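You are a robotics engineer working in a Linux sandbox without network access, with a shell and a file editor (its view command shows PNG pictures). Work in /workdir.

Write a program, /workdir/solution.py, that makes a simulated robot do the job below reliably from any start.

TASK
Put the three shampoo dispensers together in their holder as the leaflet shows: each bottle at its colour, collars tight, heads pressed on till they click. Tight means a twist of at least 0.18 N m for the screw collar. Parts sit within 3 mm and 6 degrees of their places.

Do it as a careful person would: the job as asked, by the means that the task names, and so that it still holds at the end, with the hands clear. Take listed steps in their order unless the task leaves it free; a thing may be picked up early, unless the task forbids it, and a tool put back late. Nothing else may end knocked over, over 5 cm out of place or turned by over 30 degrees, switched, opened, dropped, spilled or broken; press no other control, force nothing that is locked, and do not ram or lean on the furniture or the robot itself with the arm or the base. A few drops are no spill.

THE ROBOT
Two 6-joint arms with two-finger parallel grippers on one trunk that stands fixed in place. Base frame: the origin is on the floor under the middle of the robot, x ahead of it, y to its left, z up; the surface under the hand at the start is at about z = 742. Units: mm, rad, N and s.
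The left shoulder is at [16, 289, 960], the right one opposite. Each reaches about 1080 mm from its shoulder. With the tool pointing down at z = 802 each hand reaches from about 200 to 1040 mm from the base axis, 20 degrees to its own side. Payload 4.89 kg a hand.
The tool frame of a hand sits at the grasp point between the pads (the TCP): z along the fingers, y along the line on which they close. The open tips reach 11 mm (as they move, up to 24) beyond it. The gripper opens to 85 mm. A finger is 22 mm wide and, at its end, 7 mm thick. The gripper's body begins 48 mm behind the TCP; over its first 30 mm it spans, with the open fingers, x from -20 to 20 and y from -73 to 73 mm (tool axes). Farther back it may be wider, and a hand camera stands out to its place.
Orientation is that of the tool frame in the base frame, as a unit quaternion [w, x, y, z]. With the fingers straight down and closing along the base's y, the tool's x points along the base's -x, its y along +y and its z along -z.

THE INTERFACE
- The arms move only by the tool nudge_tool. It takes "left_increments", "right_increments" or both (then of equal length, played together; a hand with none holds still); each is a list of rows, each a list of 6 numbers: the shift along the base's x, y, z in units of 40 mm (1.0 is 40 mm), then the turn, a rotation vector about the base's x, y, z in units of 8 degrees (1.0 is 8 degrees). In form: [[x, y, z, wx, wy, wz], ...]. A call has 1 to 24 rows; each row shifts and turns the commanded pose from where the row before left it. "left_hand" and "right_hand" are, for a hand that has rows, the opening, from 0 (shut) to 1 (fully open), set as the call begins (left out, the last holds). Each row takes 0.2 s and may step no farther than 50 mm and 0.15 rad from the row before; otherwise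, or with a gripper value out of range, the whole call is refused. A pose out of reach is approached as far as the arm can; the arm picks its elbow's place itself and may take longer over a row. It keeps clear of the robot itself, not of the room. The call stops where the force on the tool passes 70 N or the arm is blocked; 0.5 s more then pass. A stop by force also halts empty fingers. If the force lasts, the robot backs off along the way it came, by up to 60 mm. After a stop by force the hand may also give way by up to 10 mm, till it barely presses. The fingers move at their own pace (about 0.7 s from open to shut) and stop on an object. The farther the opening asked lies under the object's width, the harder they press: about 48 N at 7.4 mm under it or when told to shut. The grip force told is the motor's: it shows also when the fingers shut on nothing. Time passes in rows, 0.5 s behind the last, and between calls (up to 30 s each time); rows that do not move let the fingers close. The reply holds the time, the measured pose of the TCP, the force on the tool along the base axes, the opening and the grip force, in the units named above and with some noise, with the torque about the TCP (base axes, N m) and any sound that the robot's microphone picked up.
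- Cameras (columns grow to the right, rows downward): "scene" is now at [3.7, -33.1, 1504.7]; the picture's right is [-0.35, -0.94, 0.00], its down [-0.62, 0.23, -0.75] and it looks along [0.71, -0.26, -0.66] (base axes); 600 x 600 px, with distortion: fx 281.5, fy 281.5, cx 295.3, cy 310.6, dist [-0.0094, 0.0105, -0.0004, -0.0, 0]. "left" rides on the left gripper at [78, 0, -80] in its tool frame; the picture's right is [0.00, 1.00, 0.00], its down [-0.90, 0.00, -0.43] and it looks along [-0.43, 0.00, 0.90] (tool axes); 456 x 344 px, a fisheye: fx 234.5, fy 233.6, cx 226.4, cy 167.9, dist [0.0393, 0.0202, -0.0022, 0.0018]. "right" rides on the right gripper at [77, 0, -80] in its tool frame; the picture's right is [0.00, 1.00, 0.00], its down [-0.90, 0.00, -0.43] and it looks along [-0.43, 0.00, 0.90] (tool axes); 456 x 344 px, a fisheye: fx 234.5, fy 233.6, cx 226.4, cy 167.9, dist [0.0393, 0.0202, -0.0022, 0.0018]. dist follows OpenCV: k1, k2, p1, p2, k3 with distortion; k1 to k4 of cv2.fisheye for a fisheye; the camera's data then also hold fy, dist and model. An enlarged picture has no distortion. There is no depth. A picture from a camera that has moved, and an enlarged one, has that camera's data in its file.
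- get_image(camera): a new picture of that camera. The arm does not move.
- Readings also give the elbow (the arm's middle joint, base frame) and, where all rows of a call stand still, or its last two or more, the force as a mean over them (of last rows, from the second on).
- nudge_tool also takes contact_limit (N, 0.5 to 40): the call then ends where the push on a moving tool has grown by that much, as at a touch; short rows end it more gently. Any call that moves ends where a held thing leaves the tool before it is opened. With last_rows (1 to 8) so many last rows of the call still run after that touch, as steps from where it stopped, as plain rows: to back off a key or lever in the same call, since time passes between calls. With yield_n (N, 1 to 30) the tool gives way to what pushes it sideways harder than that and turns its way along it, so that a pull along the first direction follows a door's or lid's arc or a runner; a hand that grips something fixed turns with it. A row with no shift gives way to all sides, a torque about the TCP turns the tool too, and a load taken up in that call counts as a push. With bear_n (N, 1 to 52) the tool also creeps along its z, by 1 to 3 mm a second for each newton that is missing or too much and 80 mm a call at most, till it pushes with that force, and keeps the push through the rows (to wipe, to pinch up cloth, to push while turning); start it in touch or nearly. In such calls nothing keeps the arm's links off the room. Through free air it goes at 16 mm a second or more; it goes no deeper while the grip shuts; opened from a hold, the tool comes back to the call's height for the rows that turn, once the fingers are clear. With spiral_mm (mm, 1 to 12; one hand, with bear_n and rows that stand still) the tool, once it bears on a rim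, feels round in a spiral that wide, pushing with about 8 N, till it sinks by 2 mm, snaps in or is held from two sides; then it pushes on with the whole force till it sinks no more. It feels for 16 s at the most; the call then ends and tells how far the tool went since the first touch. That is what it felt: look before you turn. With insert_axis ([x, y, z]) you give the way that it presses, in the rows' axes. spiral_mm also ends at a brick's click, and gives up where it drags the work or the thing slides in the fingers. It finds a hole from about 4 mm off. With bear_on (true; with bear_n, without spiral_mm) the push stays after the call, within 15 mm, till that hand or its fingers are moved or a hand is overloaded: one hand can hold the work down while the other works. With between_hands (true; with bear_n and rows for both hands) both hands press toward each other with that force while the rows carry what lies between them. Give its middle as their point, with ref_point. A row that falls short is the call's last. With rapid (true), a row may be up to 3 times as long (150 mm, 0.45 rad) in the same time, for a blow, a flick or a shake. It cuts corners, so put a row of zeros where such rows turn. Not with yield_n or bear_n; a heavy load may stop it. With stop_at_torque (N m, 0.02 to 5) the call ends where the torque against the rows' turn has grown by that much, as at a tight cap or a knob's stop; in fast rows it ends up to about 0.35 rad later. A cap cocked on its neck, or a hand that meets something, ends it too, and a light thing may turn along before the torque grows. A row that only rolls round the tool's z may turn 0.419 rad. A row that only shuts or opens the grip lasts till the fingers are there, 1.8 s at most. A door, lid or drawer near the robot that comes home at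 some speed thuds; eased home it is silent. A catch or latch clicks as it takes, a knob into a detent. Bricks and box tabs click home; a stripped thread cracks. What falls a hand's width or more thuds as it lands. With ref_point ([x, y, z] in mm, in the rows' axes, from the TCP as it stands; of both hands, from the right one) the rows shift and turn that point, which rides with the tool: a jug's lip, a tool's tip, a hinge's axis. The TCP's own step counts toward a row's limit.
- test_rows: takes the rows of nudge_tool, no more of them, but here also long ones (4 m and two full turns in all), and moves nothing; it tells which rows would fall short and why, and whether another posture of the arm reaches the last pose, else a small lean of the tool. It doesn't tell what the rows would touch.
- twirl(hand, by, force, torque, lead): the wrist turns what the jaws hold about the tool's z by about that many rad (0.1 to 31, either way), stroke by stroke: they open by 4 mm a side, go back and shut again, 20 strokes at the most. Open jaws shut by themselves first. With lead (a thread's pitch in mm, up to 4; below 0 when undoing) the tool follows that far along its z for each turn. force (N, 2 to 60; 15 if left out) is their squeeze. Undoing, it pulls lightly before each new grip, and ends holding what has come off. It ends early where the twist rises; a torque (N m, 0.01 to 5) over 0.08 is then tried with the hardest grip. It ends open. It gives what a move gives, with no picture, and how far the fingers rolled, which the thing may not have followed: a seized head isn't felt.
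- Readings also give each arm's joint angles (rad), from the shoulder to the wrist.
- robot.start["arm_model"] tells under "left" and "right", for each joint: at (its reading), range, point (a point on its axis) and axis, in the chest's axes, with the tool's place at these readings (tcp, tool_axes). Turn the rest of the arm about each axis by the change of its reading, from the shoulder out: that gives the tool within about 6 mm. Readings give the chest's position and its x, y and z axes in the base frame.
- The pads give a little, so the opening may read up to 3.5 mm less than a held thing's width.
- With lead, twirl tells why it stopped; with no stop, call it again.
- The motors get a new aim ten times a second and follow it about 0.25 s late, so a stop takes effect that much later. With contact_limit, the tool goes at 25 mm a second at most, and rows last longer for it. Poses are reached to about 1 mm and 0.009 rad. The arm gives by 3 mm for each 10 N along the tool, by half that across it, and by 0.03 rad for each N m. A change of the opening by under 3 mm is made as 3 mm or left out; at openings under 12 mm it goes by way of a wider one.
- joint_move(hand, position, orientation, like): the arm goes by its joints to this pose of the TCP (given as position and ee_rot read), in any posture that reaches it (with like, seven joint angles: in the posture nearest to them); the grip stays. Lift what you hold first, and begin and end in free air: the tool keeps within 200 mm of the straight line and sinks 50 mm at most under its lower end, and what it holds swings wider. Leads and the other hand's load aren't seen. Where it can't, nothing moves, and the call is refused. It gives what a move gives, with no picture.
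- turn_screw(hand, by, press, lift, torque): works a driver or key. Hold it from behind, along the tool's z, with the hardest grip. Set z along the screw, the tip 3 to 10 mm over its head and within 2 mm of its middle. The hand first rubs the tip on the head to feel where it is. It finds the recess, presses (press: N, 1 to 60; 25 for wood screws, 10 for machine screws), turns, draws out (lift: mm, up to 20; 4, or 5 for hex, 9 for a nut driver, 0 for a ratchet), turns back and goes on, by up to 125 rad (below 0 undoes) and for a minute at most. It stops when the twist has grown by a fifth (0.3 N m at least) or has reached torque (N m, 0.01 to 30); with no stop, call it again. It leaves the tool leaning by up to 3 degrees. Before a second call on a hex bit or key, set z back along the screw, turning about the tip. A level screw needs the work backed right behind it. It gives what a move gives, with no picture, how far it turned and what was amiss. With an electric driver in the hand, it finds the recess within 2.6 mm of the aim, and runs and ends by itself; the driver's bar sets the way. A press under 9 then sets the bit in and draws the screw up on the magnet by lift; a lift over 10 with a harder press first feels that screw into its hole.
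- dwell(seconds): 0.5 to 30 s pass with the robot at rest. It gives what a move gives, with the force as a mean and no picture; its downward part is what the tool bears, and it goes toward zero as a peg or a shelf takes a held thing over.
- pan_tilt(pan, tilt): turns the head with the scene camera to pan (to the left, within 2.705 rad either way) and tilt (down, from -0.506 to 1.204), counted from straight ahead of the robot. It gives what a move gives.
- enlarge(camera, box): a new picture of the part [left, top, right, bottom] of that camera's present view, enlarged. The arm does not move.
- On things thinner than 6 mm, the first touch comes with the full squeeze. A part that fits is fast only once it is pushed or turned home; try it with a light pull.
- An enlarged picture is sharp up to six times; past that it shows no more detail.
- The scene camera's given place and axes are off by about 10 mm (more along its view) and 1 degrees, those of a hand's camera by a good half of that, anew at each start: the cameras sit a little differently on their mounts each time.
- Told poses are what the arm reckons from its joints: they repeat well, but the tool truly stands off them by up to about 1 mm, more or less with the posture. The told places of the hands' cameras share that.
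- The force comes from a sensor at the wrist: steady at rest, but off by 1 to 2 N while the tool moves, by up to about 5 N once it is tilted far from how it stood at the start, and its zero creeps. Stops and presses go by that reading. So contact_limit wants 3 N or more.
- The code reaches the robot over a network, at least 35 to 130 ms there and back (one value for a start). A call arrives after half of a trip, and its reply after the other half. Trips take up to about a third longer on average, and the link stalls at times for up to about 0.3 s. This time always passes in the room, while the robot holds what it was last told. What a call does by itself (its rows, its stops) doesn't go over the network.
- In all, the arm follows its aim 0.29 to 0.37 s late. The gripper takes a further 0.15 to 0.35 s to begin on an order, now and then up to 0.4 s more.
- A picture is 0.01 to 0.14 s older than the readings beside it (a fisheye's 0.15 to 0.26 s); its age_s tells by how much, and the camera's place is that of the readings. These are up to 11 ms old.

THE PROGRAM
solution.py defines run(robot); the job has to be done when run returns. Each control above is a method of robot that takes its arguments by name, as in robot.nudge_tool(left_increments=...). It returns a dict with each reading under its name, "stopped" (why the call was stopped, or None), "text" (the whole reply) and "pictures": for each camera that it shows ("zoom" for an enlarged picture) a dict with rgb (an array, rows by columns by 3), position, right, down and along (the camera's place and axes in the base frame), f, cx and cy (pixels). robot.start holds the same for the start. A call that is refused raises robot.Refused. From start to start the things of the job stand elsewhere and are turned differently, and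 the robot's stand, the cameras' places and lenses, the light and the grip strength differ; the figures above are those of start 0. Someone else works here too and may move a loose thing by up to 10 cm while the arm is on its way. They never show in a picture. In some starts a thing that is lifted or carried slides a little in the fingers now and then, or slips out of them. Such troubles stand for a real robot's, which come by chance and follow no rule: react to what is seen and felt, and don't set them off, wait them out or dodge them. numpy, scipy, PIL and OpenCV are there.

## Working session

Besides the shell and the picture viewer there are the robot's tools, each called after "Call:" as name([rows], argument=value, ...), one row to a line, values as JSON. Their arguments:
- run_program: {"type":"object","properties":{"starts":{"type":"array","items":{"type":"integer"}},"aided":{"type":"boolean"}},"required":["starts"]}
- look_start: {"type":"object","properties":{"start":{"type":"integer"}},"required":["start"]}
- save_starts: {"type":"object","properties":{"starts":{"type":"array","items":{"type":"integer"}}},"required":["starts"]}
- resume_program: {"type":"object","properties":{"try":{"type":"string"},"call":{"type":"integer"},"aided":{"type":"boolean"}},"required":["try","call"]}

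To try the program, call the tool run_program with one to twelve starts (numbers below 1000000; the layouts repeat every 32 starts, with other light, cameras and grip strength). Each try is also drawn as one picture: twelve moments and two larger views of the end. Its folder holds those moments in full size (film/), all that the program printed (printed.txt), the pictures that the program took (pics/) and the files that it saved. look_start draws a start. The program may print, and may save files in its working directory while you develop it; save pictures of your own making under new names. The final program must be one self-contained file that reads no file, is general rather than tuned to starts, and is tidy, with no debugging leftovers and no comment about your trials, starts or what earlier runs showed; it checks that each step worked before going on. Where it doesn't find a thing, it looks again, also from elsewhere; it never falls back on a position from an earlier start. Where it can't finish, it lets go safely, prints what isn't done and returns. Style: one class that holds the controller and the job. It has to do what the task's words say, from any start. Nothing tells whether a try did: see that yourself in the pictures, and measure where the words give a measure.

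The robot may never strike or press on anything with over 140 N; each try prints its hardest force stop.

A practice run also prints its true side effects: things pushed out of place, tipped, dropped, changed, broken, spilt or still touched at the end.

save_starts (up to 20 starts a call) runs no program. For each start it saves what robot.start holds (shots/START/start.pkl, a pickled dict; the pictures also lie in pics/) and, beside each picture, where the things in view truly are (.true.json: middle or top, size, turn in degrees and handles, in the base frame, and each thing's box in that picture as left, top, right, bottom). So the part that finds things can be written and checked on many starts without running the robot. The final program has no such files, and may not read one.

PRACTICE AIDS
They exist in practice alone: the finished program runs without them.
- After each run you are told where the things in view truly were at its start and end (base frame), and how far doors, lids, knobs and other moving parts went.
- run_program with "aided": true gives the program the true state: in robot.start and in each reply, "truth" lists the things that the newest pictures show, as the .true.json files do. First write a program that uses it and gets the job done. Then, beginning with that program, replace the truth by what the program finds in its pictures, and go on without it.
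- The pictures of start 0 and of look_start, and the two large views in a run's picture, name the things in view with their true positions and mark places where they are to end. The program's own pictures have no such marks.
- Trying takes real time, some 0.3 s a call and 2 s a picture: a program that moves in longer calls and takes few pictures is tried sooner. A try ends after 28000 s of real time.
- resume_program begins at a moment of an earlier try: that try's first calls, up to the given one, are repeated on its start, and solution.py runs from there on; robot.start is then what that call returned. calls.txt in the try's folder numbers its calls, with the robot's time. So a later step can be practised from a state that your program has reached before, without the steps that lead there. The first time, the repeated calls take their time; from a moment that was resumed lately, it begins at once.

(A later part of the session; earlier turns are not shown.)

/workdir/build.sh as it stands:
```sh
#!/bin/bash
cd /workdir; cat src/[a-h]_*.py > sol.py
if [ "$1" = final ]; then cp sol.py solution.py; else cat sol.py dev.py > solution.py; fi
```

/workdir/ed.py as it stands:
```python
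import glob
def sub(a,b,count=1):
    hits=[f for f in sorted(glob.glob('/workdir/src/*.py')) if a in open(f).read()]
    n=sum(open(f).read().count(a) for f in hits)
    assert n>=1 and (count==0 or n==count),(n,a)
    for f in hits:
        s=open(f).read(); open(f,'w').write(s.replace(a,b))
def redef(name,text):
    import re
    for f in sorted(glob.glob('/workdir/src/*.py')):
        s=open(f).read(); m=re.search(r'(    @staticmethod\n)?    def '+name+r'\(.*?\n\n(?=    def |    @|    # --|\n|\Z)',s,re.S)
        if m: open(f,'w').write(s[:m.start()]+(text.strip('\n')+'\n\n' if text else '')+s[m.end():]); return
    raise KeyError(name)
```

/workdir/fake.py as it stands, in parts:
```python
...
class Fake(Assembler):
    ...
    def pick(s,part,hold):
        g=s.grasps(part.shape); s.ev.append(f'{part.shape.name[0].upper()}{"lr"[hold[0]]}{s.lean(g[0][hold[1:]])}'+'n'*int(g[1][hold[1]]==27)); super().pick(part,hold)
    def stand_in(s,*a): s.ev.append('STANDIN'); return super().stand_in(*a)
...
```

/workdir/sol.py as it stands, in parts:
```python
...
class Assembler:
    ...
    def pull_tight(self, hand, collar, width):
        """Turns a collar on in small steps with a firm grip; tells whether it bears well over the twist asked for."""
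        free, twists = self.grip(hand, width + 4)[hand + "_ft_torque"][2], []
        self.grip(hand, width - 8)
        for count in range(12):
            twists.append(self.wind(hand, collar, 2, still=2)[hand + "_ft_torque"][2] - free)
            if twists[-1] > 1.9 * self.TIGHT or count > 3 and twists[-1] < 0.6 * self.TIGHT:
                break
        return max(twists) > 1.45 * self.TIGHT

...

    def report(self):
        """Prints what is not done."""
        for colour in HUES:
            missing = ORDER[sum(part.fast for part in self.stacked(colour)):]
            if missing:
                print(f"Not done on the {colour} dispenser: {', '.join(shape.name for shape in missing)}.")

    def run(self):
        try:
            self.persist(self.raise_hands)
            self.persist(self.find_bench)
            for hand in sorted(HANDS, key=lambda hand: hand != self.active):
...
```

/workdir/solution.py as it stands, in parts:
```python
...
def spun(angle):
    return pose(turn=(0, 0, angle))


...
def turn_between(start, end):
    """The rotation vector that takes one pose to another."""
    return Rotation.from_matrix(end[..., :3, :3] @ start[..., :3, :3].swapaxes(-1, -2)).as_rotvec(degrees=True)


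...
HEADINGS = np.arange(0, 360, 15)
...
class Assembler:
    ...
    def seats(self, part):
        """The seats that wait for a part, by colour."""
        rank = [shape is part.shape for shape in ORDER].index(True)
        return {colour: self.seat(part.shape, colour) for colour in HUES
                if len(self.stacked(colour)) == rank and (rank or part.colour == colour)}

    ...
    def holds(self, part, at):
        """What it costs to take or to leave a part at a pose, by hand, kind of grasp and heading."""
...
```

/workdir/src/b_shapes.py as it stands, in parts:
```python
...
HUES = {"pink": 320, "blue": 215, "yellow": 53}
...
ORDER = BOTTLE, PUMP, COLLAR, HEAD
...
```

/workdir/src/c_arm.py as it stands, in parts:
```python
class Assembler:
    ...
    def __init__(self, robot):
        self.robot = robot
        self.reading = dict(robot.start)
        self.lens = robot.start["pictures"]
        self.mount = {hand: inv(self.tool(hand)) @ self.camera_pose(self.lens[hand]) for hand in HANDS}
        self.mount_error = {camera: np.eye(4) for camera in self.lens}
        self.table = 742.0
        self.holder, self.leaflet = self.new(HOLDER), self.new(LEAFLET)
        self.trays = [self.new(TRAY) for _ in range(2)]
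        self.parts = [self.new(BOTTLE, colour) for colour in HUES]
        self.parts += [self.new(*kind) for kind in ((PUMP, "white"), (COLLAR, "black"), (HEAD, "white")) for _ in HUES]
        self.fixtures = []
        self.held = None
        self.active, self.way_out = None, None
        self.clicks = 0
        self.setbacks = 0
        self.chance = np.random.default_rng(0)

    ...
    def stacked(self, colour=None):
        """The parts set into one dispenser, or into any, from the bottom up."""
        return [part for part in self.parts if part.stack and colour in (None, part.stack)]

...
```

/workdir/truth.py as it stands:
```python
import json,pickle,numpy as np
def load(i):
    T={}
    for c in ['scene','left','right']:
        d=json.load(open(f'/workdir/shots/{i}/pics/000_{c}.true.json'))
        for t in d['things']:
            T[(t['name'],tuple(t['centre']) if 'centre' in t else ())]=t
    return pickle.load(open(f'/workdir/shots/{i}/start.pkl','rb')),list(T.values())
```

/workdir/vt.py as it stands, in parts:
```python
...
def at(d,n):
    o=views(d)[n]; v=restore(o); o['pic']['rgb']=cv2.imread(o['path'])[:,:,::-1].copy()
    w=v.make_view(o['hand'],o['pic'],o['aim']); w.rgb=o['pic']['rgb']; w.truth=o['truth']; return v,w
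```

```bash
cd /workdir && python - <<'EOF'
from ed import *
sub('''        self.clicks = 0
''','''        self.twists, self.clicks = {}, 0
''')
sub('''        return max(twists) > 1.45 * self.TIGHT''','''        self.twists[collar.stack] = max(twists)
        return max(twists) > 1.45 * self.TIGHT''')
redef('report','''
    def report(self):
        """Prints what is done and what is not."""
        for colour in HUES:
            missing = ORDER[sum(part.fast for part in self.stacked(colour)):]
            if missing:
                print(f"Not done on the {colour} dispenser: {', '.join(shape.name for shape in missing)}.")
            else:
                print(f"The {colour} dispenser is complete; its collar bore {self.twists[colour]:.2f} N m.")
        print(f"Heads heard to click: {self.clicks}.")
''')
EOF
sed -i 's/g=s.grasps(part.shape)/g=s.grasps(part)/' fake.py; ./build.sh final; export OMP_NUM_THREADS=1 OPENBLAS_NUM_THREADS=1; time python fake.py 2>&1 | cut -c1-150 | tail -34
```

```text
0 ok 586s cpu10 Br0 Br0 Br0 Pr0 Pr0 Pr0 Cr0 Tr0/330 Cr0 Tr0/315 Cr-12 Tr0/330 Hr0 Hr12 Hr25
1 ok 624s cpu10 Br25 Br35n Br45n Pl35 Pl25 Pl12 Cl-25 Tl25/120 Cl12 Tl12/165 Cl0 Tl0/330 Hl25 Hl12 Hl0
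2 ok 624s cpu19 Br0 Br0 Br0 Pr0 Pr12 Pr0 Cr-12 Tr0/315 Cr-25 Tr0/330 Cr0 Tr0/330 Hr12 RELAY Hl12 Hl25 RELAY Hl0 Hl35
3 ok 637s cpu10 Br0 Br12 Br0 Pr0 Pr25 Pr12 Cr12 Tr0/315 Cl35 Tl0/330 Cl25 Tl35/75 Hl35 Hl25 Hl12
4 ok 625s cpu15 Br0 Br0 Br0 Pr12 Pr0 Pr0 Cr-12 Tr0/330 Cr-25 Tr0/315 Cr0 Tr0/315 Hr12 RELAY Hl12 Hl35 Hl25
5 ok 663s cpu10 Bl12 Bl12 Bl12 Pl55 Pr25 Pr12 Cr12 Tr25/150 Cr25 Tr35/60 Cr0 Tr0/330 Hr25 Hr45 Hr0
6 ok 604s cpu10 Br0 Br0 Br12 Pr-25 Pr-12 Pr12 Cr-25 Tr0/315 Cl35 Tl0/330 Cl0 Tl0/330 Hl25 Hl0 Hl0
7 ok 616s cpu10 Br12 Br0 Br0 Pr12 Pr12 Pr25 Cl12 Tl0/330 Cl12 Tl35/150 Cl0 Tl0/330 Hl25 Hl-12 Hl0
8 ok 614s cpu9 Br0 Br12 Br0 Pr25 Pr12 Pr12 Cl0 Tl0/330 Cl12 Tl25/150 Cl0 Tl0/315 Hl12 Hl0 Hl0
9 ok 590s cpu10 Bl12 Bl0 Bl0 Pl-25 Pl25 Pl35 Cl0 Tl0/315 Cl12 Tl0/330 Cr0 Tr0/330 Hl0 Hl0 Hl0
10 ok 652s cpu10 Br-25n Br12 Br0 Pl12 Pl12 Pl25 Cl-25 Tl25/105 Cl12 Tl25/150 Cl0 Tl0/315 Hl25 Hl12 Hl12
11 ok 650s cpu10 Bl12 Bl12 Bl12 Pr12 Pr25 Pr25 Cr-25 Tr25/105 Cr12 Tr25/150 Cr12 Tr0/330 Hr12 Hr25 Hr12
12 ok 621s cpu10 Br0 Br0 Br-12 Pr12 Pr12 Pr25 Cl0 Tl0/315 Cl12 Tl25/135 Cl-12 Tl12/195 Hl12 Hl12 Hl0
13 ok 622s cpu10 Br0 Br25 Br0 Pr25 Pr-25 Pr12 Cl25 Tl0/330 Cl-12 Tl0/315 Cl0 Tl0/330 Hl12 Hl0 Hl0
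14 ok 654s cpu9 Bl12 Bl12 Bl0 Pr12 Pr25 Pr35 Cr25 Tr45/105 Cr12 Tr25/135 Cr12 Tr25/165 Hr-25 Hr25 Hr12
15 ok 704s cpu10 Br-25n Br12 Br0 Pl25 Pl25 Pl35 Cl-35 Tl35/75 Cl-25 Tl25/120 Cl-12 Tl35/150 Hl25 Hl35 Hl12
16 ok 645s cpu14 Bl12 Bl12 Bl0 Pr0 Pr12 Pr25 Cr-25 Tr25/120 Cr-12 Tr12/165 Cr0 Tr0/330 Hl12 Hl25 RELAY Hr0 Hr0
17 ok 650s cpu11 Br0 Br-35n Br-12 Pr-25 Pr35 Pr12 Cl12 Tl0/330 Cl12 Tl25/135 Cl25 Tl35/75 Hl35 Hl25 Hl12
18 ok 609s cpu10 Br0 Br0 Br0 Pr-12 Pr-25 Pr0 Cr12 Tr0/330 Cr-25 Tr0/330 Cl0 Tl0/330 Hl25 Hl0 Hl12
19 ok 590s cpu9 Bl0 Bl0 Bl12 Pl55 Pr12 Pr0 Cr12 Tr25/135 Cr0 Tr0/330 Cr0 Tr0/315 Hr12 Hr0 Hr0
20 ok 597s cpu10 Bl0 Bl-12 Bl0 Pl55 Pr12 Pr12 Cr0 Tr0/330 Cr12 Tr0/315 Cr0 Tr0/330 Hr12 Hr0 Hr0
21 ok 611s cpu9 Br0 Br12 Br0 Pr25 Pr-12 Pr0 Cr-25 Tr0/315 Cl0 Tl0/315 Cl-12 Tl12/150 Hl35 Hl12 Hl0
22 ok 634s cpu15 Bl0 Bl0 Bl0 Pl45 STANDIN RELAY Pr-45 Pr12 Pr35 Cr12 Tr25/135 Cr0 Tr0/315 Cr0 Tr0/330 Hr-12 Hr0 Hr0
23 ok 621s cpu10 Br0 Br12 Br-12n Pr-25 Pr12 Pr35 Cl12 Tl0/330 Cl12 Tl12/165 Cl0 Tl0/315 Hl12 Hl12 Hl0
24 ok 643s cpu10 Br12 Br-12 Br0 Pl12 Pl25 Pl25 Cl25 Tl35/105 Cl12 Tl25/150 Cl-12 Tl0/330 Hl12 Hl25 Hl-12
25 ok 668s cpu10 Br0 Br25 Br0 Pl12 Pl12 Pl35 Cl25 Tl25/75 Cl-12 Tl12/150 Cl0 Tl0/315 Hl35 Hl12 Hl0
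26 ok 845s cpu13 Bl25 Bl25 Bl25 STANDIN RELAY Pr25 Pr55 Pr35 Pr25 Cr25 Tr45/105 Cr45 Tr45/30 Cr12 Tr45/150 Hr35 Hl35 Hr25
27 ok 598s cpu12 Br0 Br0 Br0 Pr0 Pr0 Pr0 Cr0 Tr0/330 Cr0 Tr0/315 Cr-12 Tr0/330 Hr25 Hr-12 Hr0
28 ok 602s cpu10 Br0 Br12 Br0 Pr-12 Pr0 Pr12 Cr0 Tr0/330 Cr12 Tr0/330 Cl25 Tl35/135 Hl25 Hl35 Hl25
29 ok 652s cpu9 Br12 Br0 Br0 Pl12 Pl25 Pl35 Cl25 Tl35/90 Cl-25 Tl25/135 Cl-12 Tl12/180 Hl25 Hl35 Hl-12
30 ok 601s cpu10 Bl12 Bl12 Bl12 Pr0 Pr-25 Pr-12 Cr12 Tr35/150 Cr12 Tr0/315 Cr0 Tr0/330 Hr12 Hr12 Hr0
31 ok 644s cpu9 Bl12 Bl12 Bl12 Pr12 Pr25 Pr35 Cr-35 Tr35/90 Cr-25 Tr35/135 Cr12 Tr12/180 Hr25 Hr35 Hr12
real	2m51.047s
user	5m35.982s
sys	0m2.627s
```

Call:
run_program(starts=[1024,1025,1026,1027,1028,1029,1030,1031,1032,1033,1034,1035])

```text
start 1024: the program ran to its end; ended at 871 s after 463 calls; force stops 0; side effects: none; picture: runs/030_start1024/film.png
truly, at the start (base frame, mm): bottle holder middle [790.0, -308.0, 765.0], turned 76.0 degrees; pink pump bottle middle [674.0, -545.0, 811.0], turned 85.0 degrees; dip pump middle [724.0, -67.0, 821.0], turned 81.0 degrees; blue pump bottle middle [702.0, -660.0, 811.0], turned 74.0 degrees; dip pump middle [736.0, 7.0, 821.0], turned 81.0 degrees; yellow pump bottle middle [827.0, -573.0, 811.0], turned 90.0 degrees; dip pump middle [748.0, 81.0, 821.0], turned 81.0 degrees; screw collar middle [808.0, -81.0, 758.0], turned -99.0 degrees; pump head middle [892.0, -95.0, 760.0], turned 81.0 degrees; screw collar middle [820.0, -7.0, 758.0], turned -99.0 degrees; pump head middle [905.0, -21.0, 760.0], turned 81.0 degrees; screw collar middle [832.0, 67.0, 758.0], turned -99.0 degrees; pump head middle [917.0, 53.0, 760.0], turned 81.0 degrees; dispenser leaflet middle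 [509.0, -249.0, 878.0], turned 81.0 degrees; pump tray middle [815.0, -6.0, 775.0], turned 81.0 degrees
truly, at the end (base frame, mm): bottle holder middle [790.0, -308.0, 765.0], turned 76.0 degrees; pink pump bottle middle [770.0, -387.0, 817.0], turned 74.0 degrees; blue pump bottle middle [790.0, -308.0, 817.0], turned 74.0 degrees; dip pump middle [809.0, -228.0, 839.0], turned 81.0 degrees; yellow pump bottle middle [810.0, -228.0, 817.0], turned 74.0 degrees; dip pump middle [790.0, -308.0, 839.0], turned 77.0 degrees; screw collar middle [810.0, -228.0, 875.0], turned -110.0 degrees; pump head middle [800.0, -311.0, 909.0], turned 76.0 degrees; screw collar middle [770.0, -387.0, 875.0], turned -108.0 degrees; pump head middle [820.0, -231.0, 909.0], turned 76.0 degrees; screw collar middle [790.0, -308.0, 875.0], turned -109.0 degrees; pump head middle [780.0, -389.0, 909.0], turned 76.0 degrees
Trying again: a bottle slipped out of the fingers.
Trying again: a bottle met something 14 mm over its place.
The pink dispenser is complete; its collar bore 0.37 N m.
The blue dispenser is complete; its collar bore 0.41 N m.
The yellow dispenser is complete; its collar bore 0.37 N m.
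Heads heard to click: 3.

start 1025: the program ran to its end; ended at 952 s after 532 calls; force stops 0; side effects: none; picture: runs/030_start1025/film.png
truly, at the start (base frame, mm): bottle holder middle [903.0, 106.0, 765.0], turned 109.0 degrees; pink pump bottle middle [889.0, -146.0, 811.0], turned 108.0 degrees; dip pump middle [752.0, 299.0, 821.0], turned 103.0 degrees; blue pump bottle middle [959.0, -242.0, 811.0], turned 97.0 degrees; dip pump middle [734.0, 372.0, 821.0], turned 103.0 degrees; yellow pump bottle middle [1041.0, -114.0, 811.0], turned 113.0 degrees; dip pump middle [717.0, 445.0, 821.0], turned 103.0 degrees; screw collar middle [834.0, 319.0, 758.0], turned -77.0 degrees; pump head middle [918.0, 339.0, 760.0], turned 103.0 degrees; screw collar middle [817.0, 392.0, 758.0], turned -77.0 degrees; pump head middle [901.0, 412.0, 760.0], turned 103.0 degrees; screw collar middle [800.0, 465.0, 758.0], turned -77.0 degrees; pump head middle [883.0, 485.0, 760.0], turned 103.0 degrees; dispenser leaflet middle [623.0, 54.0, 878.0], turned 103.0 degrees; pink ribbon drawer middle [499.0, -523.0, 1043.0], slid to 0.0 (shut 0.0, open 117.0); pump tray middle [812.0, 391.0, 775.0], turned 103.0 degrees
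truly, at the end (base frame, mm): bottle holder middle [903.0, 106.0, 765.0], turned 109.0 degrees; pink pump bottle middle [930.0, 28.0, 817.0], turned 107.0 degrees; dip pump middle [877.0, 184.0, 839.0], turned 97.0 degrees; blue pump bottle middle [904.0, 106.0, 817.0], turned 108.0 degrees; dip pump middle [930.0, 28.0, 839.0], turned 105.0 degrees; yellow pump bottle middle [877.0, 184.0, 817.0], turned -163.0 degrees; dip pump middle [904.0, 106.0, 839.0], turned 109.0 degrees; screw collar middle [877.0, 184.0, 875.0], turned -131.0 degrees; pump head middle [940.0, 32.0, 909.0], turned 109.0 degrees; screw collar middle [904.0, 106.0, 875.0], turned -83.0 degrees; pump head middle [887.0, 187.0, 909.0], turned 109.0 degrees; screw collar middle [930.0, 28.0, 875.0], turned -85.0 degrees; pump head middle [914.0, 109.0, 909.0], turned 109.0 degrees
truly, parts that move: pink ribbon drawer slides from 0 (shut) to 117 (open) mm: 0 at the start, 0 to 0 on the way, 0 at the end
Trying again: the left hand did not get to its place.
Trying again: a collar is not where it was.
The pink dispenser is complete; its collar bore 0.41 N m.
The blue dispenser is complete; its collar bore 0.36 N m.
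The yellow dispenser is complete; its collar bore 0.36 N m.
Heads heard to click: 3.

start 1026: the program ran to its end; ended at 1001 s after 550 calls; force stops 0; side effects: none; picture: runs/030_start1026/film.png
truly, at the start (base frame, mm): bottle holder middle [792.0, -215.0, 767.0], turned 87.0 degrees; pink pump bottle middle [678.0, -448.0, 813.0], turned 81.0 degrees; dip pump middle [745.0, 2.0, 823.0], turned 80.0 degrees; blue pump bottle middle [697.0, -566.0, 813.0], turned 70.0 degrees; dip pump middle [759.0, 76.0, 823.0], turned 80.0 degrees; yellow pump bottle middle [828.0, -488.0, 813.0], turned 86.0 degrees; dip pump middle [772.0, 150.0, 823.0], turned 80.0 degrees; screw collar middle [829.0, -13.0, 760.0], turned -100.0 degrees; pump head middle [913.0, -28.0, 762.0], turned 80.0 degrees; screw collar middle [843.0, 61.0, 760.0], turned -100.0 degrees; pump head middle [927.0, 45.0, 762.0], turned 80.0 degrees; screw collar middle [856.0, 135.0, 760.0], turned -100.0 degrees; pump head middle [940.0, 119.0, 762.0], turned 80.0 degrees; dispenser leaflet middle [528.0, -176.0, 879.0], turned 80.0 degrees; bottle tray middle [749.0, -521.0, 754.0], turned 77.0 degrees; pump tray middle [838.0, 62.0, 776.0], turned 80.0 degrees
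truly, at the end (base frame, mm): bottle holder middle [792.0, -215.0, 767.0], turned 87.0 degrees; pink pump bottle middle [789.0, -298.0, 819.0], turned 86.0 degrees; dip pump middle [798.0, -133.0, 841.0], turned 90.0 degrees; blue pump bottle middle [793.0, -216.0, 819.0], turned 86.0 degrees; dip pump middle [793.0, -216.0, 841.0], turned 83.0 degrees; yellow pump bottle middle [797.0, -134.0, 819.0], turned 87.0 degrees; dip pump middle [788.0, -298.0, 841.0], turned 77.0 degrees; screw collar middle [789.0, -298.0, 877.0], turned -99.0 degrees; pump head middle [804.0, -216.0, 910.0], turned 87.0 degrees; screw collar middle [793.0, -216.0, 877.0], turned 147.0 degrees; pump head middle [808.0, -134.0, 911.0], turned 86.0 degrees; screw collar middle [797.0, -134.0, 877.0], turned -100.0 degrees; pump head middle [799.0, -298.0, 910.0], turned 88.0 degrees
Trying again: a collar is not where it was.
The pink dispenser is complete; its collar bore 0.36 N m.
The blue dispenser is complete; its collar bore 0.36 N m.
The yellow dispenser is complete; its collar bore 0.40 N m.
Heads heard to click: 3.

start 1027: the program ran to its end; ended at 854 s after 482 calls; force stops 0; side effects: none; picture: runs/030_start1027/film.png
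truly, at the start (base frame, mm): bottle holder middle [773.0, -178.0, 750.0], turned 92.0 degrees; pink pump bottle middle [678.0, -416.0, 796.0], turned 89.0 degrees; dip pump middle [749.0, 45.0, 806.0], turned 80.0 degrees; blue pump bottle middle [713.0, -530.0, 796.0], turned 78.0 degrees; dip pump middle [762.0, 119.0, 806.0], turned 80.0 degrees; yellow pump bottle middle [832.0, -435.0, 796.0], turned 94.0 degrees; dip pump middle [776.0, 193.0, 806.0], turned 80.0 degrees; screw collar middle [833.0, 30.0, 743.0], turned -100.0 degrees; pump head middle [917.0, 14.0, 745.0], turned 80.0 degrees; screw collar middle [846.0, 104.0, 743.0], turned -100.0 degrees; pump head middle [930.0, 88.0, 745.0], turned 80.0 degrees; screw collar middle [860.0, 177.0, 743.0], turned -100.0 degrees; pump head middle [944.0, 162.0, 745.0], turned 80.0 degrees; dispenser leaflet middle [524.0, -132.0, 863.0], turned 81.0 degrees; bottle tray middle [758.0, -479.0, 737.0], turned 85.0 degrees; pump tray middle [841.0, 105.0, 760.0], turned 80.0 degrees
truly, at the end (base frame, mm): bottle holder middle [773.0, -178.0, 750.0], turned 92.0 degrees; pink pump bottle middle [776.0, -260.0, 802.0], turned 91.0 degrees; dip pump middle [773.0, -178.0, 824.0], turned 79.0 degrees; blue pump bottle middle [773.0, -178.0, 802.0], turned 91.0 degrees; dip pump middle [770.0, -96.0, 824.0], turned 82.0 degrees; yellow pump bottle middle [770.0, -96.0, 802.0], turned 91.0 degrees; dip pump middle [777.0, -260.0, 824.0], turned 83.0 degrees; screw collar middle [773.0, -178.0, 860.0], turned -125.0 degrees; pump head middle [784.0, -178.0, 894.0], turned 93.0 degrees; screw collar middle [776.0, -260.0, 860.0], turned -109.0 degrees; pump head middle [781.0, -96.0, 894.0], turned 92.0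 degrees; screw collar middle [770.0, -96.0, 860.0], turned -109.0 degrees; pump head middle [788.0, -259.0, 894.0], turned 92.0 degrees
The pink dispenser is complete; its collar bore 0.41 N m.
The blue dispenser is complete; its collar bore 0.48 N m.
The yellow dispenser is complete; its collar bore 0.47 N m.
Heads heard to click: 3.

start 1028: the program ran to its end; ended at 833 s after 459 calls; force stops 0; side effects: none; picture: runs/030_start1028/film.png
truly, at the start (base frame, mm): bottle holder middle [826.0, -183.0, 755.0], turned 84.0 degrees; pink pump bottle middle [733.0, -431.0, 801.0], turned 90.0 degrees; dip pump middle [750.0, 32.0, 811.0], turned 83.0 degrees; blue pump bottle middle [769.0, -545.0, 801.0], turned 79.0 degrees; dip pump middle [759.0, 107.0, 811.0], turned 83.0 degrees; yellow pump bottle middle [887.0, -448.0, 801.0], turned 95.0 degrees; dip pump middle [769.0, 181.0, 811.0], turned 83.0 degrees; screw collar middle [834.0, 22.0, 748.0], turned -97.0 degrees; pump head middle [919.0, 11.0, 750.0], turned 83.0 degrees; screw collar middle [844.0, 96.0, 748.0], turned -97.0 degrees; pump head middle [929.0, 85.0, 750.0], turned 83.0 degrees; screw collar middle [853.0, 170.0, 748.0], turned -97.0 degrees; pump head middle [938.0, 160.0, 750.0], turned 83.0 degrees; dispenser leaflet middle [526.0, -160.0, 867.0], turned 85.0 degrees; bottle tray middle [813.0, -493.0, 742.0], turned 86.0 degrees; pump tray middle [839.0, 97.0, 764.0], turned 83.0 degrees
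truly, at the end (base frame, mm): bottle holder middle [826.0, -183.0, 755.0], turned 84.0 degrees; pink pump bottle middle [817.0, -265.0, 807.0], turned 82.0 degrees; dip pump middle [827.0, -184.0, 829.0], turned 75.0 degrees; blue pump bottle middle [826.0, -184.0, 807.0], turned 82.0 degrees; dip pump middle [817.0, -265.0, 829.0], turned 72.0 degrees; yellow pump bottle middle [836.0, -102.0, 807.0], turned 83.0 degrees; dip pump middle [836.0, -103.0, 829.0], turned 75.0 degrees; screw collar middle [826.0, -184.0, 865.0], turned -98.0 degrees; pump head middle [827.0, -266.0, 898.0], turned 84.0 degrees; screw collar middle [836.0, -102.0, 865.0], turned -115.0 degrees; pump head middle [847.0, -104.0, 898.0], turned 84.0 degrees; screw collar middle [817.0, -265.0, 865.0], turned -116.0 degrees; pump head middle [837.0, -185.0, 898.0], turned 84.0 degrees
The pink dispenser is complete; its collar bore 0.36 N m.
The blue dispenser is complete; its collar bore 0.36 N m.
The yellow dispenser is complete; its collar bore 0.37 N m.
Heads heard to click: 3.

start 1029: the program ran to its end; ended at 1044 s after 612 calls; force stops 0; side effects: none; picture: runs/030_start1029/film.png
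truly, at the start (base frame, mm): bottle holder middle [869.0, 19.0, 769.0], turned -122.0 degrees; pink pump bottle middle [919.0, 289.0, 815.0], turned -84.0 degrees; dip pump middle [934.0, -202.0, 825.0], turned -93.0 degrees; blue pump bottle middle [870.0, 397.0, 815.0], turned -95.0 degrees; dip pump middle [931.0, -277.0, 825.0], turned -93.0 degrees; yellow pump bottle middle [763.0, 289.0, 815.0], turned -79.0 degrees; dip pump middle [927.0, -351.0, 825.0], turned -93.0 degrees; screw collar middle [849.0, -198.0, 762.0], turned 87.0 degrees; pump head middle [764.0, -193.0, 764.0], turned -93.0 degrees; screw collar middle [846.0, -272.0, 762.0], turned 87.0 degrees; pump head middle [760.0, -268.0, 764.0], turned -93.0 degrees; screw collar middle [842.0, -347.0, 762.0], turned 87.0 degrees; pump head middle [757.0, -343.0, 764.0], turned -93.0 degrees; pump tray middle [851.0, -273.0, 779.0], turned -93.0 degrees
truly, at the end (base frame, mm): bottle holder middle [869.0, 19.0, 769.0], turned -122.0 degrees; pink pump bottle middle [913.0, 89.0, 821.0], turned -123.0 degrees; dip pump middle [913.0, 89.0, 843.0], turned -99.0 degrees; blue pump bottle middle [870.0, 19.0, 821.0], turned -123.0 degrees; dip pump middle [870.0, 20.0, 843.0], turned -100.0 degrees; yellow pump bottle middle [826.0, -51.0, 821.0], turned -123.0 degrees; dip pump middle [826.0, -50.0, 843.0], turned -101.0 degrees; screw collar middle [826.0, -51.0, 879.0], turned 74.0 degrees; pump head middle [817.0, -45.0, 913.0], turned -122.0 degrees; screw collar middle [870.0, 19.0, 879.0], turned 76.0 degrees; pump head middle [904.0, 95.0, 913.0], turned -121.0 degrees; screw collar middle [913.0, 89.0, 879.0], turned 77.0 degrees; pump head middle [861.0, 26.0, 913.0], turned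 -122.0 degrees
The pink dispenser is complete; its collar bore 0.41 N m.
The blue dispenser is complete; its collar bore 0.40 N m.
The yellow dispenser is complete; its collar bore 0.40 N m.
Heads heard to click: 3.

start 1030: the program ran to its end; ended at 862 s after 450 calls; force stops 0; side effects: none; picture: runs/030_start1030/film.png
truly, at the start (base frame, mm): bottle holder middle [795.0, -23.0, 765.0], turned 114.0 degrees; pink pump bottle middle [792.0, -261.0, 811.0], turned 105.0 degrees; dip pump middle [696.0, 185.0, 821.0], turned 99.0 degrees; blue pump bottle middle [858.0, -360.0, 811.0], turned 94.0 degrees; dip pump middle [683.0, 259.0, 821.0], turned 99.0 degrees; yellow pump bottle middle [945.0, -235.0, 811.0], turned 110.0 degrees; dip pump middle [671.0, 332.0, 821.0], turned 99.0 degrees; screw collar middle [779.0, 198.0, 758.0], turned -81.0 degrees; pump head middle [864.0, 212.0, 760.0], turned 99.0 degrees; screw collar middle [767.0, 272.0, 758.0], turned -81.0 degrees; pump head middle [852.0, 286.0, 760.0], turned 99.0 degrees; screw collar middle [755.0, 346.0, 758.0], turned -81.0 degrees; pump head middle [839.0, 360.0, 760.0], turned 99.0 degrees; dispenser leaflet middle [548.0, -70.0, 878.0], turned 100.0 degrees; bottle tray middle [886.0, -298.0, 752.0], turned 101.0 degrees; pump tray middle [762.0, 272.0, 775.0], turned 99.0 degrees
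truly, at the end (base frame, mm): bottle holder middle [795.0, -23.0, 765.0], turned 114.0 degrees; pink pump bottle middle [828.0, -98.0, 817.0], turned 112.0 degrees; dip pump middle [828.0, -98.0, 839.0], turned 111.0 degrees; blue pump bottle middle [796.0, -23.0, 817.0], turned 112.0 degrees; dip pump middle [762.0, 52.0, 839.0], turned 98.0 degrees; yellow pump bottle middle [763.0, 52.0, 817.0], turned 112.0 degrees; dip pump middle [795.0, -23.0, 839.0], turned 90.0 degrees; screw collar middle [828.0, -98.0, 875.0], turned -99.0 degrees; pump head middle [838.0, -93.0, 909.0], turned 114.0 degrees; screw collar middle [763.0, 52.0, 875.0], turned -96.0 degrees; pump head middle [772.0, 56.0, 909.0], turned 112.0 degrees; screw collar middle [796.0, -23.0, 875.0], turned -98.0 degrees; pump head middle [805.0, -18.0, 909.0], turned 115.0 degrees
The pink dispenser is complete; its collar bore 0.42 N m.
The blue dispenser is complete; its collar bore 0.39 N m.
The yellow dispenser is complete; its collar bore 0.42 N m.
Heads heard to click: 3.

start 1031: the program ran to its end; ended at 884 s after 476 calls; force stops 0; side effects: none; picture: runs/030_start1031/film.png
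truly, at the start (base frame, mm): bottle holder middle [817.0, -14.0, 760.0], turned 102.0 degrees; pink pump bottle middle [797.0, -257.0, 806.0], turned 106.0 degrees; dip pump middle [717.0, 175.0, 816.0], turned 102.0 degrees; blue pump bottle middle [865.0, -354.0, 806.0], turned 95.0 degrees; dip pump middle [701.0, 248.0, 816.0], turned 102.0 degrees; yellow pump bottle middle [949.0, -228.0, 806.0], turned 111.0 degrees; dip pump middle [686.0, 322.0, 816.0], turned 102.0 degrees; screw collar middle [800.0, 192.0, 753.0], turned -78.0 degrees; pump head middle [884.0, 210.0, 755.0], turned 102.0 degrees; screw collar middle [784.0, 266.0, 753.0], turned -78.0 degrees; pump head middle [868.0, 284.0, 755.0], turned 102.0 degrees; screw collar middle [769.0, 339.0, 753.0], turned -78.0 degrees; pump head middle [853.0, 357.0, 755.0], turned 102.0 degrees; dispenser leaflet middle [559.0, -48.0, 873.0], turned 99.0 degrees; pump tray middle [779.0, 265.0, 770.0], turned 102.0 degrees
truly, at the end (base frame, mm): bottle holder middle [817.0, -14.0, 760.0], turned 102.0 degrees; pink pump bottle middle [834.0, -95.0, 812.0], turned 101.0 degrees; dip pump middle [800.0, 65.0, 834.0], turned 94.0 degrees; blue pump bottle middle [817.0, -14.0, 812.0], turned 100.0 degrees; dip pump middle [818.0, -14.0, 834.0], turned 97.0 degrees; yellow pump bottle middle [800.0, 66.0, 812.0], turned 102.0 degrees; dip pump middle [834.0, -94.0, 834.0], turned 102.0 degrees; screw collar middle [800.0, 66.0, 870.0], turned -91.0 degrees; pump head middle [845.0, -92.0, 904.0], turned 102.0 degrees; screw collar middle [834.0, -95.0, 870.0], turned -91.0 degrees; pump head middle [828.0, -12.0, 904.0], turned 102.0 degrees; screw collar middle [817.0, -14.0, 870.0], turned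 -91.0 degrees; pump head middle [811.0, 68.0, 904.0], turned 103.0 degrees
The pink dispenser is complete; its collar bore 0.43 N m.
The blue dispenser is complete; its collar bore 0.37 N m.
The yellow dispenser is complete; its collar bore 0.38 N m.
Heads heard to click: 3.

start 1032: the program ran to its end; ended at 893 s after 490 calls; force stops 0; side effects: none; picture: runs/030_start1032/film.png
truly, at the start (base frame, mm): bottle holder middle [819.0, -14.0, 751.0], turned 89.0 degrees; pink pump bottle middle [816.0, -290.0, 797.0], turned 109.0 degrees; dip pump middle [710.0, 183.0, 807.0], turned 103.0 degrees; blue pump bottle middle [888.0, -384.0, 797.0], turned 98.0 degrees; dip pump middle [694.0, 257.0, 807.0], turned 103.0 degrees; yellow pump bottle middle [967.0, -255.0, 797.0], turned 114.0 degrees; dip pump middle [677.0, 330.0, 807.0], turned 103.0 degrees; screw collar middle [793.0, 202.0, 744.0], turned -77.0 degrees; pump head middle [877.0, 221.0, 746.0], turned 103.0 degrees; screw collar middle [777.0, 275.0, 744.0], turned -77.0 degrees; pump head middle [860.0, 294.0, 746.0], turned 103.0 degrees; screw collar middle [760.0, 348.0, 744.0], turned -77.0 degrees; pump head middle [844.0, 367.0, 746.0], turned 103.0 degrees; dispenser leaflet middle [580.0, -66.0, 864.0], turned 103.0 degrees; pump tray middle [772.0, 274.0, 761.0], turned 103.0 degrees
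truly, at the end (base frame, mm): bottle holder middle [819.0, -14.0, 751.0], turned 89.0 degrees; pink pump bottle middle [819.0, -97.0, 803.0], turned 88.0 degrees; dip pump middle [818.0, -97.0, 825.0], turned 103.0 degrees; blue pump bottle middle [820.0, -15.0, 803.0], turned 88.0 degrees; dip pump middle [819.0, -15.0, 825.0], turned 103.0 degrees; yellow pump bottle middle [821.0, 68.0, 803.0], turned 88.0 degrees; dip pump middle [820.0, 68.0, 825.0], turned 102.0 degrees; screw collar middle [821.0, 68.0, 861.0], turned -90.0 degrees; pump head middle [830.0, -15.0, 895.0], turned 88.0 degrees; screw collar middle [820.0, -15.0, 861.0], turned -89.0 degrees; pump head middle [829.0, -97.0, 895.0], turned 89.0 degrees; screw collar middle [819.0, -97.0, 861.0], turned -88.0 degrees; pump head middle [831.0, 68.0, 895.0], turned 89.0 degrees
Trying again: a head is not where it was.
The pink dispenser is complete; its collar bore 0.46 N m.
The blue dispenser is complete; its collar bore 0.37 N m.
The yellow dispenser is complete; its collar bore 0.41 N m.
Heads heard to click: 3.

start 1033: the program ran to its end; ended at 954 s after 554 calls; force stops 0; side effects: none; picture: runs/030_start1033/film.png
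truly, at the start (base frame, mm): bottle holder middle [881.0, -6.0, 767.0], turned -98.0 degrees; pink pump bottle middle [1028.0, 208.0, 813.0], turned -101.0 degrees; dip pump middle [923.0, -231.0, 823.0], turned -103.0 degrees; blue pump bottle middle [1013.0, 326.0, 813.0], turned -112.0 degrees; dip pump middle [906.0, -304.0, 823.0], turned -103.0 degrees; yellow pump bottle middle [880.0, 253.0, 813.0], turned -96.0 degrees; dip pump middle [890.0, -377.0, 823.0], turned -103.0 degrees; screw collar middle [840.0, -212.0, 760.0], turned 77.0 degrees; pump head middle [756.0, -193.0, 762.0], turned -103.0 degrees; screw collar middle [823.0, -285.0, 760.0], turned 77.0 degrees; pump head middle [740.0, -267.0, 762.0], turned -103.0 degrees; screw collar middle [807.0, -358.0, 760.0], turned 77.0 degrees; pump head middle [723.0, -340.0, 762.0], turned -103.0 degrees; pump tray middle [828.0, -286.0, 776.0], turned -103.0 degrees
truly, at the end (base frame, mm): bottle holder middle [881.0, -6.0, 767.0], turned -98.0 degrees; pink pump bottle middle [893.0, 75.0, 819.0], turned -100.0 degrees; dip pump middle [870.0, -88.0, 841.0], turned -97.0 degrees; blue pump bottle middle [881.0, -6.0, 819.0], turned -100.0 degrees; dip pump middle [893.0, 75.0, 841.0], turned -98.0 degrees; yellow pump bottle middle [870.0, -88.0, 819.0], turned -99.0 degrees; dip pump middle [882.0, -6.0, 841.0], turned -102.0 degrees; screw collar middle [893.0, 75.0, 877.0], turned 73.0 degrees; pump head middle [882.0, 76.0, 910.0], turned -98.0 degrees; screw collar middle [881.0, -6.0, 877.0], turned 61.0 degrees; pump head middle [871.0, -4.0, 911.0], turned -98.0 degrees; screw collar middle [870.0, -88.0, 877.0], turned 73.0 degrees; pump head middle [859.0, -86.0, 910.0], turned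 -99.0 degrees
The pink dispenser is complete; its collar bore 0.38 N m.
The blue dispenser is complete; its collar bore 0.47 N m.
The yellow dispenser is complete; its collar bore 0.44 N m.
Heads heard to click: 3.

start 1034: the program ran to its end; ended at 973 s after 540 calls; force stops 0; side effects: none; picture: runs/030_start1034/film.png
truly, at the start (base frame, mm): bottle holder middle [856.0, -38.0, 757.0], turned 93.0 degrees; pink pump bottle middle [782.0, -299.0, 803.0], turned 94.0 degrees; dip pump middle [750.0, 171.0, 813.0], turned 92.0 degrees; blue pump bottle middle [827.0, -410.0, 803.0], turned 83.0 degrees; dip pump middle [747.0, 246.0, 813.0], turned 92.0 degrees; yellow pump bottle middle [937.0, -305.0, 803.0], turned 99.0 degrees; dip pump middle [743.0, 321.0, 813.0], turned 92.0 degrees; screw collar middle [835.0, 174.0, 750.0], turned -88.0 degrees; pump head middle [920.0, 178.0, 752.0], turned 92.0 degrees; screw collar middle [832.0, 249.0, 750.0], turned -88.0 degrees; pump head middle [917.0, 253.0, 752.0], turned 92.0 degrees; screw collar middle [828.0, 324.0, 750.0], turned -88.0 degrees; pump head middle [914.0, 328.0, 752.0], turned 92.0 degrees; dispenser leaflet middle [578.0, -52.0, 870.0], turned 92.0 degrees; pump tray middle [827.0, 249.0, 766.0], turned 92.0 degrees; pink ribbon drawer middle [346.0, -595.0, 1035.0], slid to 0.0 (shut 0.0, open 117.0)
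truly, at the end (base frame, mm): bottle holder middle [856.0, -38.0, 757.0], turned 93.0 degrees; pink pump bottle middle [860.0, -120.0, 809.0], turned 92.0 degrees; dip pump middle [860.0, -120.0, 831.0], turned 98.0 degrees; blue pump bottle middle [856.0, -38.0, 809.0], turned 91.0 degrees; dip pump middle [856.0, -38.0, 831.0], turned 93.0 degrees; yellow pump bottle middle [851.0, 44.0, 809.0], turned 91.0 degrees; dip pump middle [851.0, 44.0, 831.0], turned 86.0 degrees; screw collar middle [860.0, -120.0, 867.0], turned -93.0 degrees; pump head middle [871.0, -119.0, 901.0], turned 94.0 degrees; screw collar middle [851.0, 44.0, 867.0], turned -96.0 degrees; pump head middle [862.0, 44.0, 901.0], turned 93.0 degrees; screw collar middle [856.0, -38.0, 867.0], turned -94.0 degrees; pump head middle [866.0, -37.0, 901.0], turned 93.0 degrees
truly, parts that move: pink ribbon drawer slides from 0 (shut) to 117 (open) mm: 0 at the start, 0 to 0 on the way, 0 at the end
The pink dispenser is complete; its collar bore 0.41 N m.
The blue dispenser is complete; its collar bore 0.43 N m.
The yellow dispenser is complete; its collar bore 0.41 N m.
Heads heard to click: 3.

start 1035: the program ran to its end; ended at 962 s after 526 calls; force stops 0; side effects: none; picture: runs/030_start1035/film.png
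truly, at the start (base frame, mm): bottle holder middle [864.0, 29.0, 763.0], turned -93.0 degrees; pink pump bottle middle [946.0, 271.0, 809.0], turned -89.0 degrees; dip pump middle [938.0, -197.0, 819.0], turned -94.0 degrees; blue pump bottle middle [907.0, 383.0, 809.0], turned -100.0 degrees; dip pump middle [933.0, -272.0, 819.0], turned -94.0 degrees; yellow pump bottle middle [791.0, 285.0, 809.0], turned -84.0 degrees; dip pump middle [928.0, -347.0, 819.0], turned -94.0 degrees; screw collar middle [853.0, -192.0, 756.0], turned 86.0 degrees; pump head middle [767.0, -186.0, 758.0], turned -94.0 degrees; screw collar middle [848.0, -266.0, 756.0], turned 86.0 degrees; pump head middle [762.0, -261.0, 758.0], turned -94.0 degrees; screw collar middle [843.0, -341.0, 756.0], turned 86.0 degrees; pump head middle [757.0, -336.0, 758.0], turned -94.0 degrees; bottle tray middle [864.0, 331.0, 750.0], turned -93.0 degrees
truly, at the end (base frame, mm): bottle holder middle [864.0, 29.0, 763.0], turned -93.0 degrees; pink pump bottle middle [869.0, 111.0, 815.0], turned -94.0 degrees; dip pump middle [864.0, 29.0, 837.0], turned -98.0 degrees; blue pump bottle middle [865.0, 30.0, 815.0], turned -94.0 degrees; dip pump middle [869.0, 111.0, 837.0], turned -103.0 degrees; yellow pump bottle middle [861.0, -53.0, 815.0], turned -94.0 degrees; dip pump middle [861.0, -52.0, 837.0], turned -104.0 degrees; screw collar middle [869.0, 111.0, 873.0], turned 72.0 degrees; pump head middle [850.0, -52.0, 907.0], turned -93.0 degrees; screw collar middle [861.0, -53.0, 873.0], turned 74.0 degrees; pump head middle [858.0, 112.0, 907.0], turned -93.0 degrees; screw collar middle [865.0, 30.0, 873.0], turned 72.0 degrees; pump head middle [854.0, 30.0, 907.0], turned -92.0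 degrees
The pink dispenser is complete; its collar bore 0.42 N m.
The blue dispenser is complete; its collar bore 0.39 N m.
The yellow dispenser is complete; its collar bore 0.35 N m.
Heads heard to click: 3.
```

```bash
cd /workdir && cp solution.py final_v1.py; cat runs/030_start1025/printed.txt | cut -c1-200; ls runs/030_start1025; export OMP_NUM_THREADS=1 OPENBLAS_NUM_THREADS=1; cat > t_turn.py <<'EOF'
from fake import *
def one(i):
    f=Fake(i); out=[]
    for p in f.parts[:3]:
        src=(p.pose,f.holds(p,p.pose)); at=f.seats(p)[p.colour]; tg=f.holds(p,at); r=[]
        for k in range(0,24,6):
            a=turn_between(p.pose,at@spun(HEADINGS[k]))[2]; r.append((abs(round(a)),round(float((src[1]+np.roll(tg,-k,axis=2)).min()),1)))
        r.sort(); b=min(r,key=lambda x:x[1]+x[0]/30)
        if b!=r[0] or r[1][1]+r[1][0]/30-b[1]-b[0]/30<1: out.append((p.colour,r))
    return i,out
from multiprocessing import Pool
with Pool(2) as p:
    for i,o in p.imap(one,range(32)):
        if o: print(i,o)
EOF
python t_turn.py
```

```text
Trying again: the left hand did not get to its place.
Trying again: a collar is not where it was.
The pink dispenser is complete; its collar bore 0.41 N m.
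The blue dispenser is complete; its collar bore 0.36 N m.
The yellow dispenser is complete; its collar bore 0.36 N m.
Heads heard to click: 3.
calls.txt
film
film.png
pics
printed.txt
solution.py
1 [('yellow', [(4, inf), (86, 6.2), (94, inf), (176, inf)])]
5 [('pink', [(38, 1.4), (52, 1.4), (128, 1.9), (142, 3.5)]), ('yellow', [(43, 1.3), (47, 1.3), (133, 1.3), (137, 2.2)])]
13 [('pink', [(32, 0.5), (58, 0.5), (122, 0.5), (148, 0.5)]), ('yellow', [(37, 2.3), (53, 2.0), (127, inf), (143, 4.6)])]
16 [('yellow', [(33, 1.3), (57, 1.3), (123, 1.3), (147, 1.9)])]
23 [('blue', [(4, 3.9), (86, 1.7), (94, 4.3), (176, 1.7)])]
27 [('yellow', [(33, 0.5), (57, 0.5), (123, 0.5), (147, 0.5)])]
```

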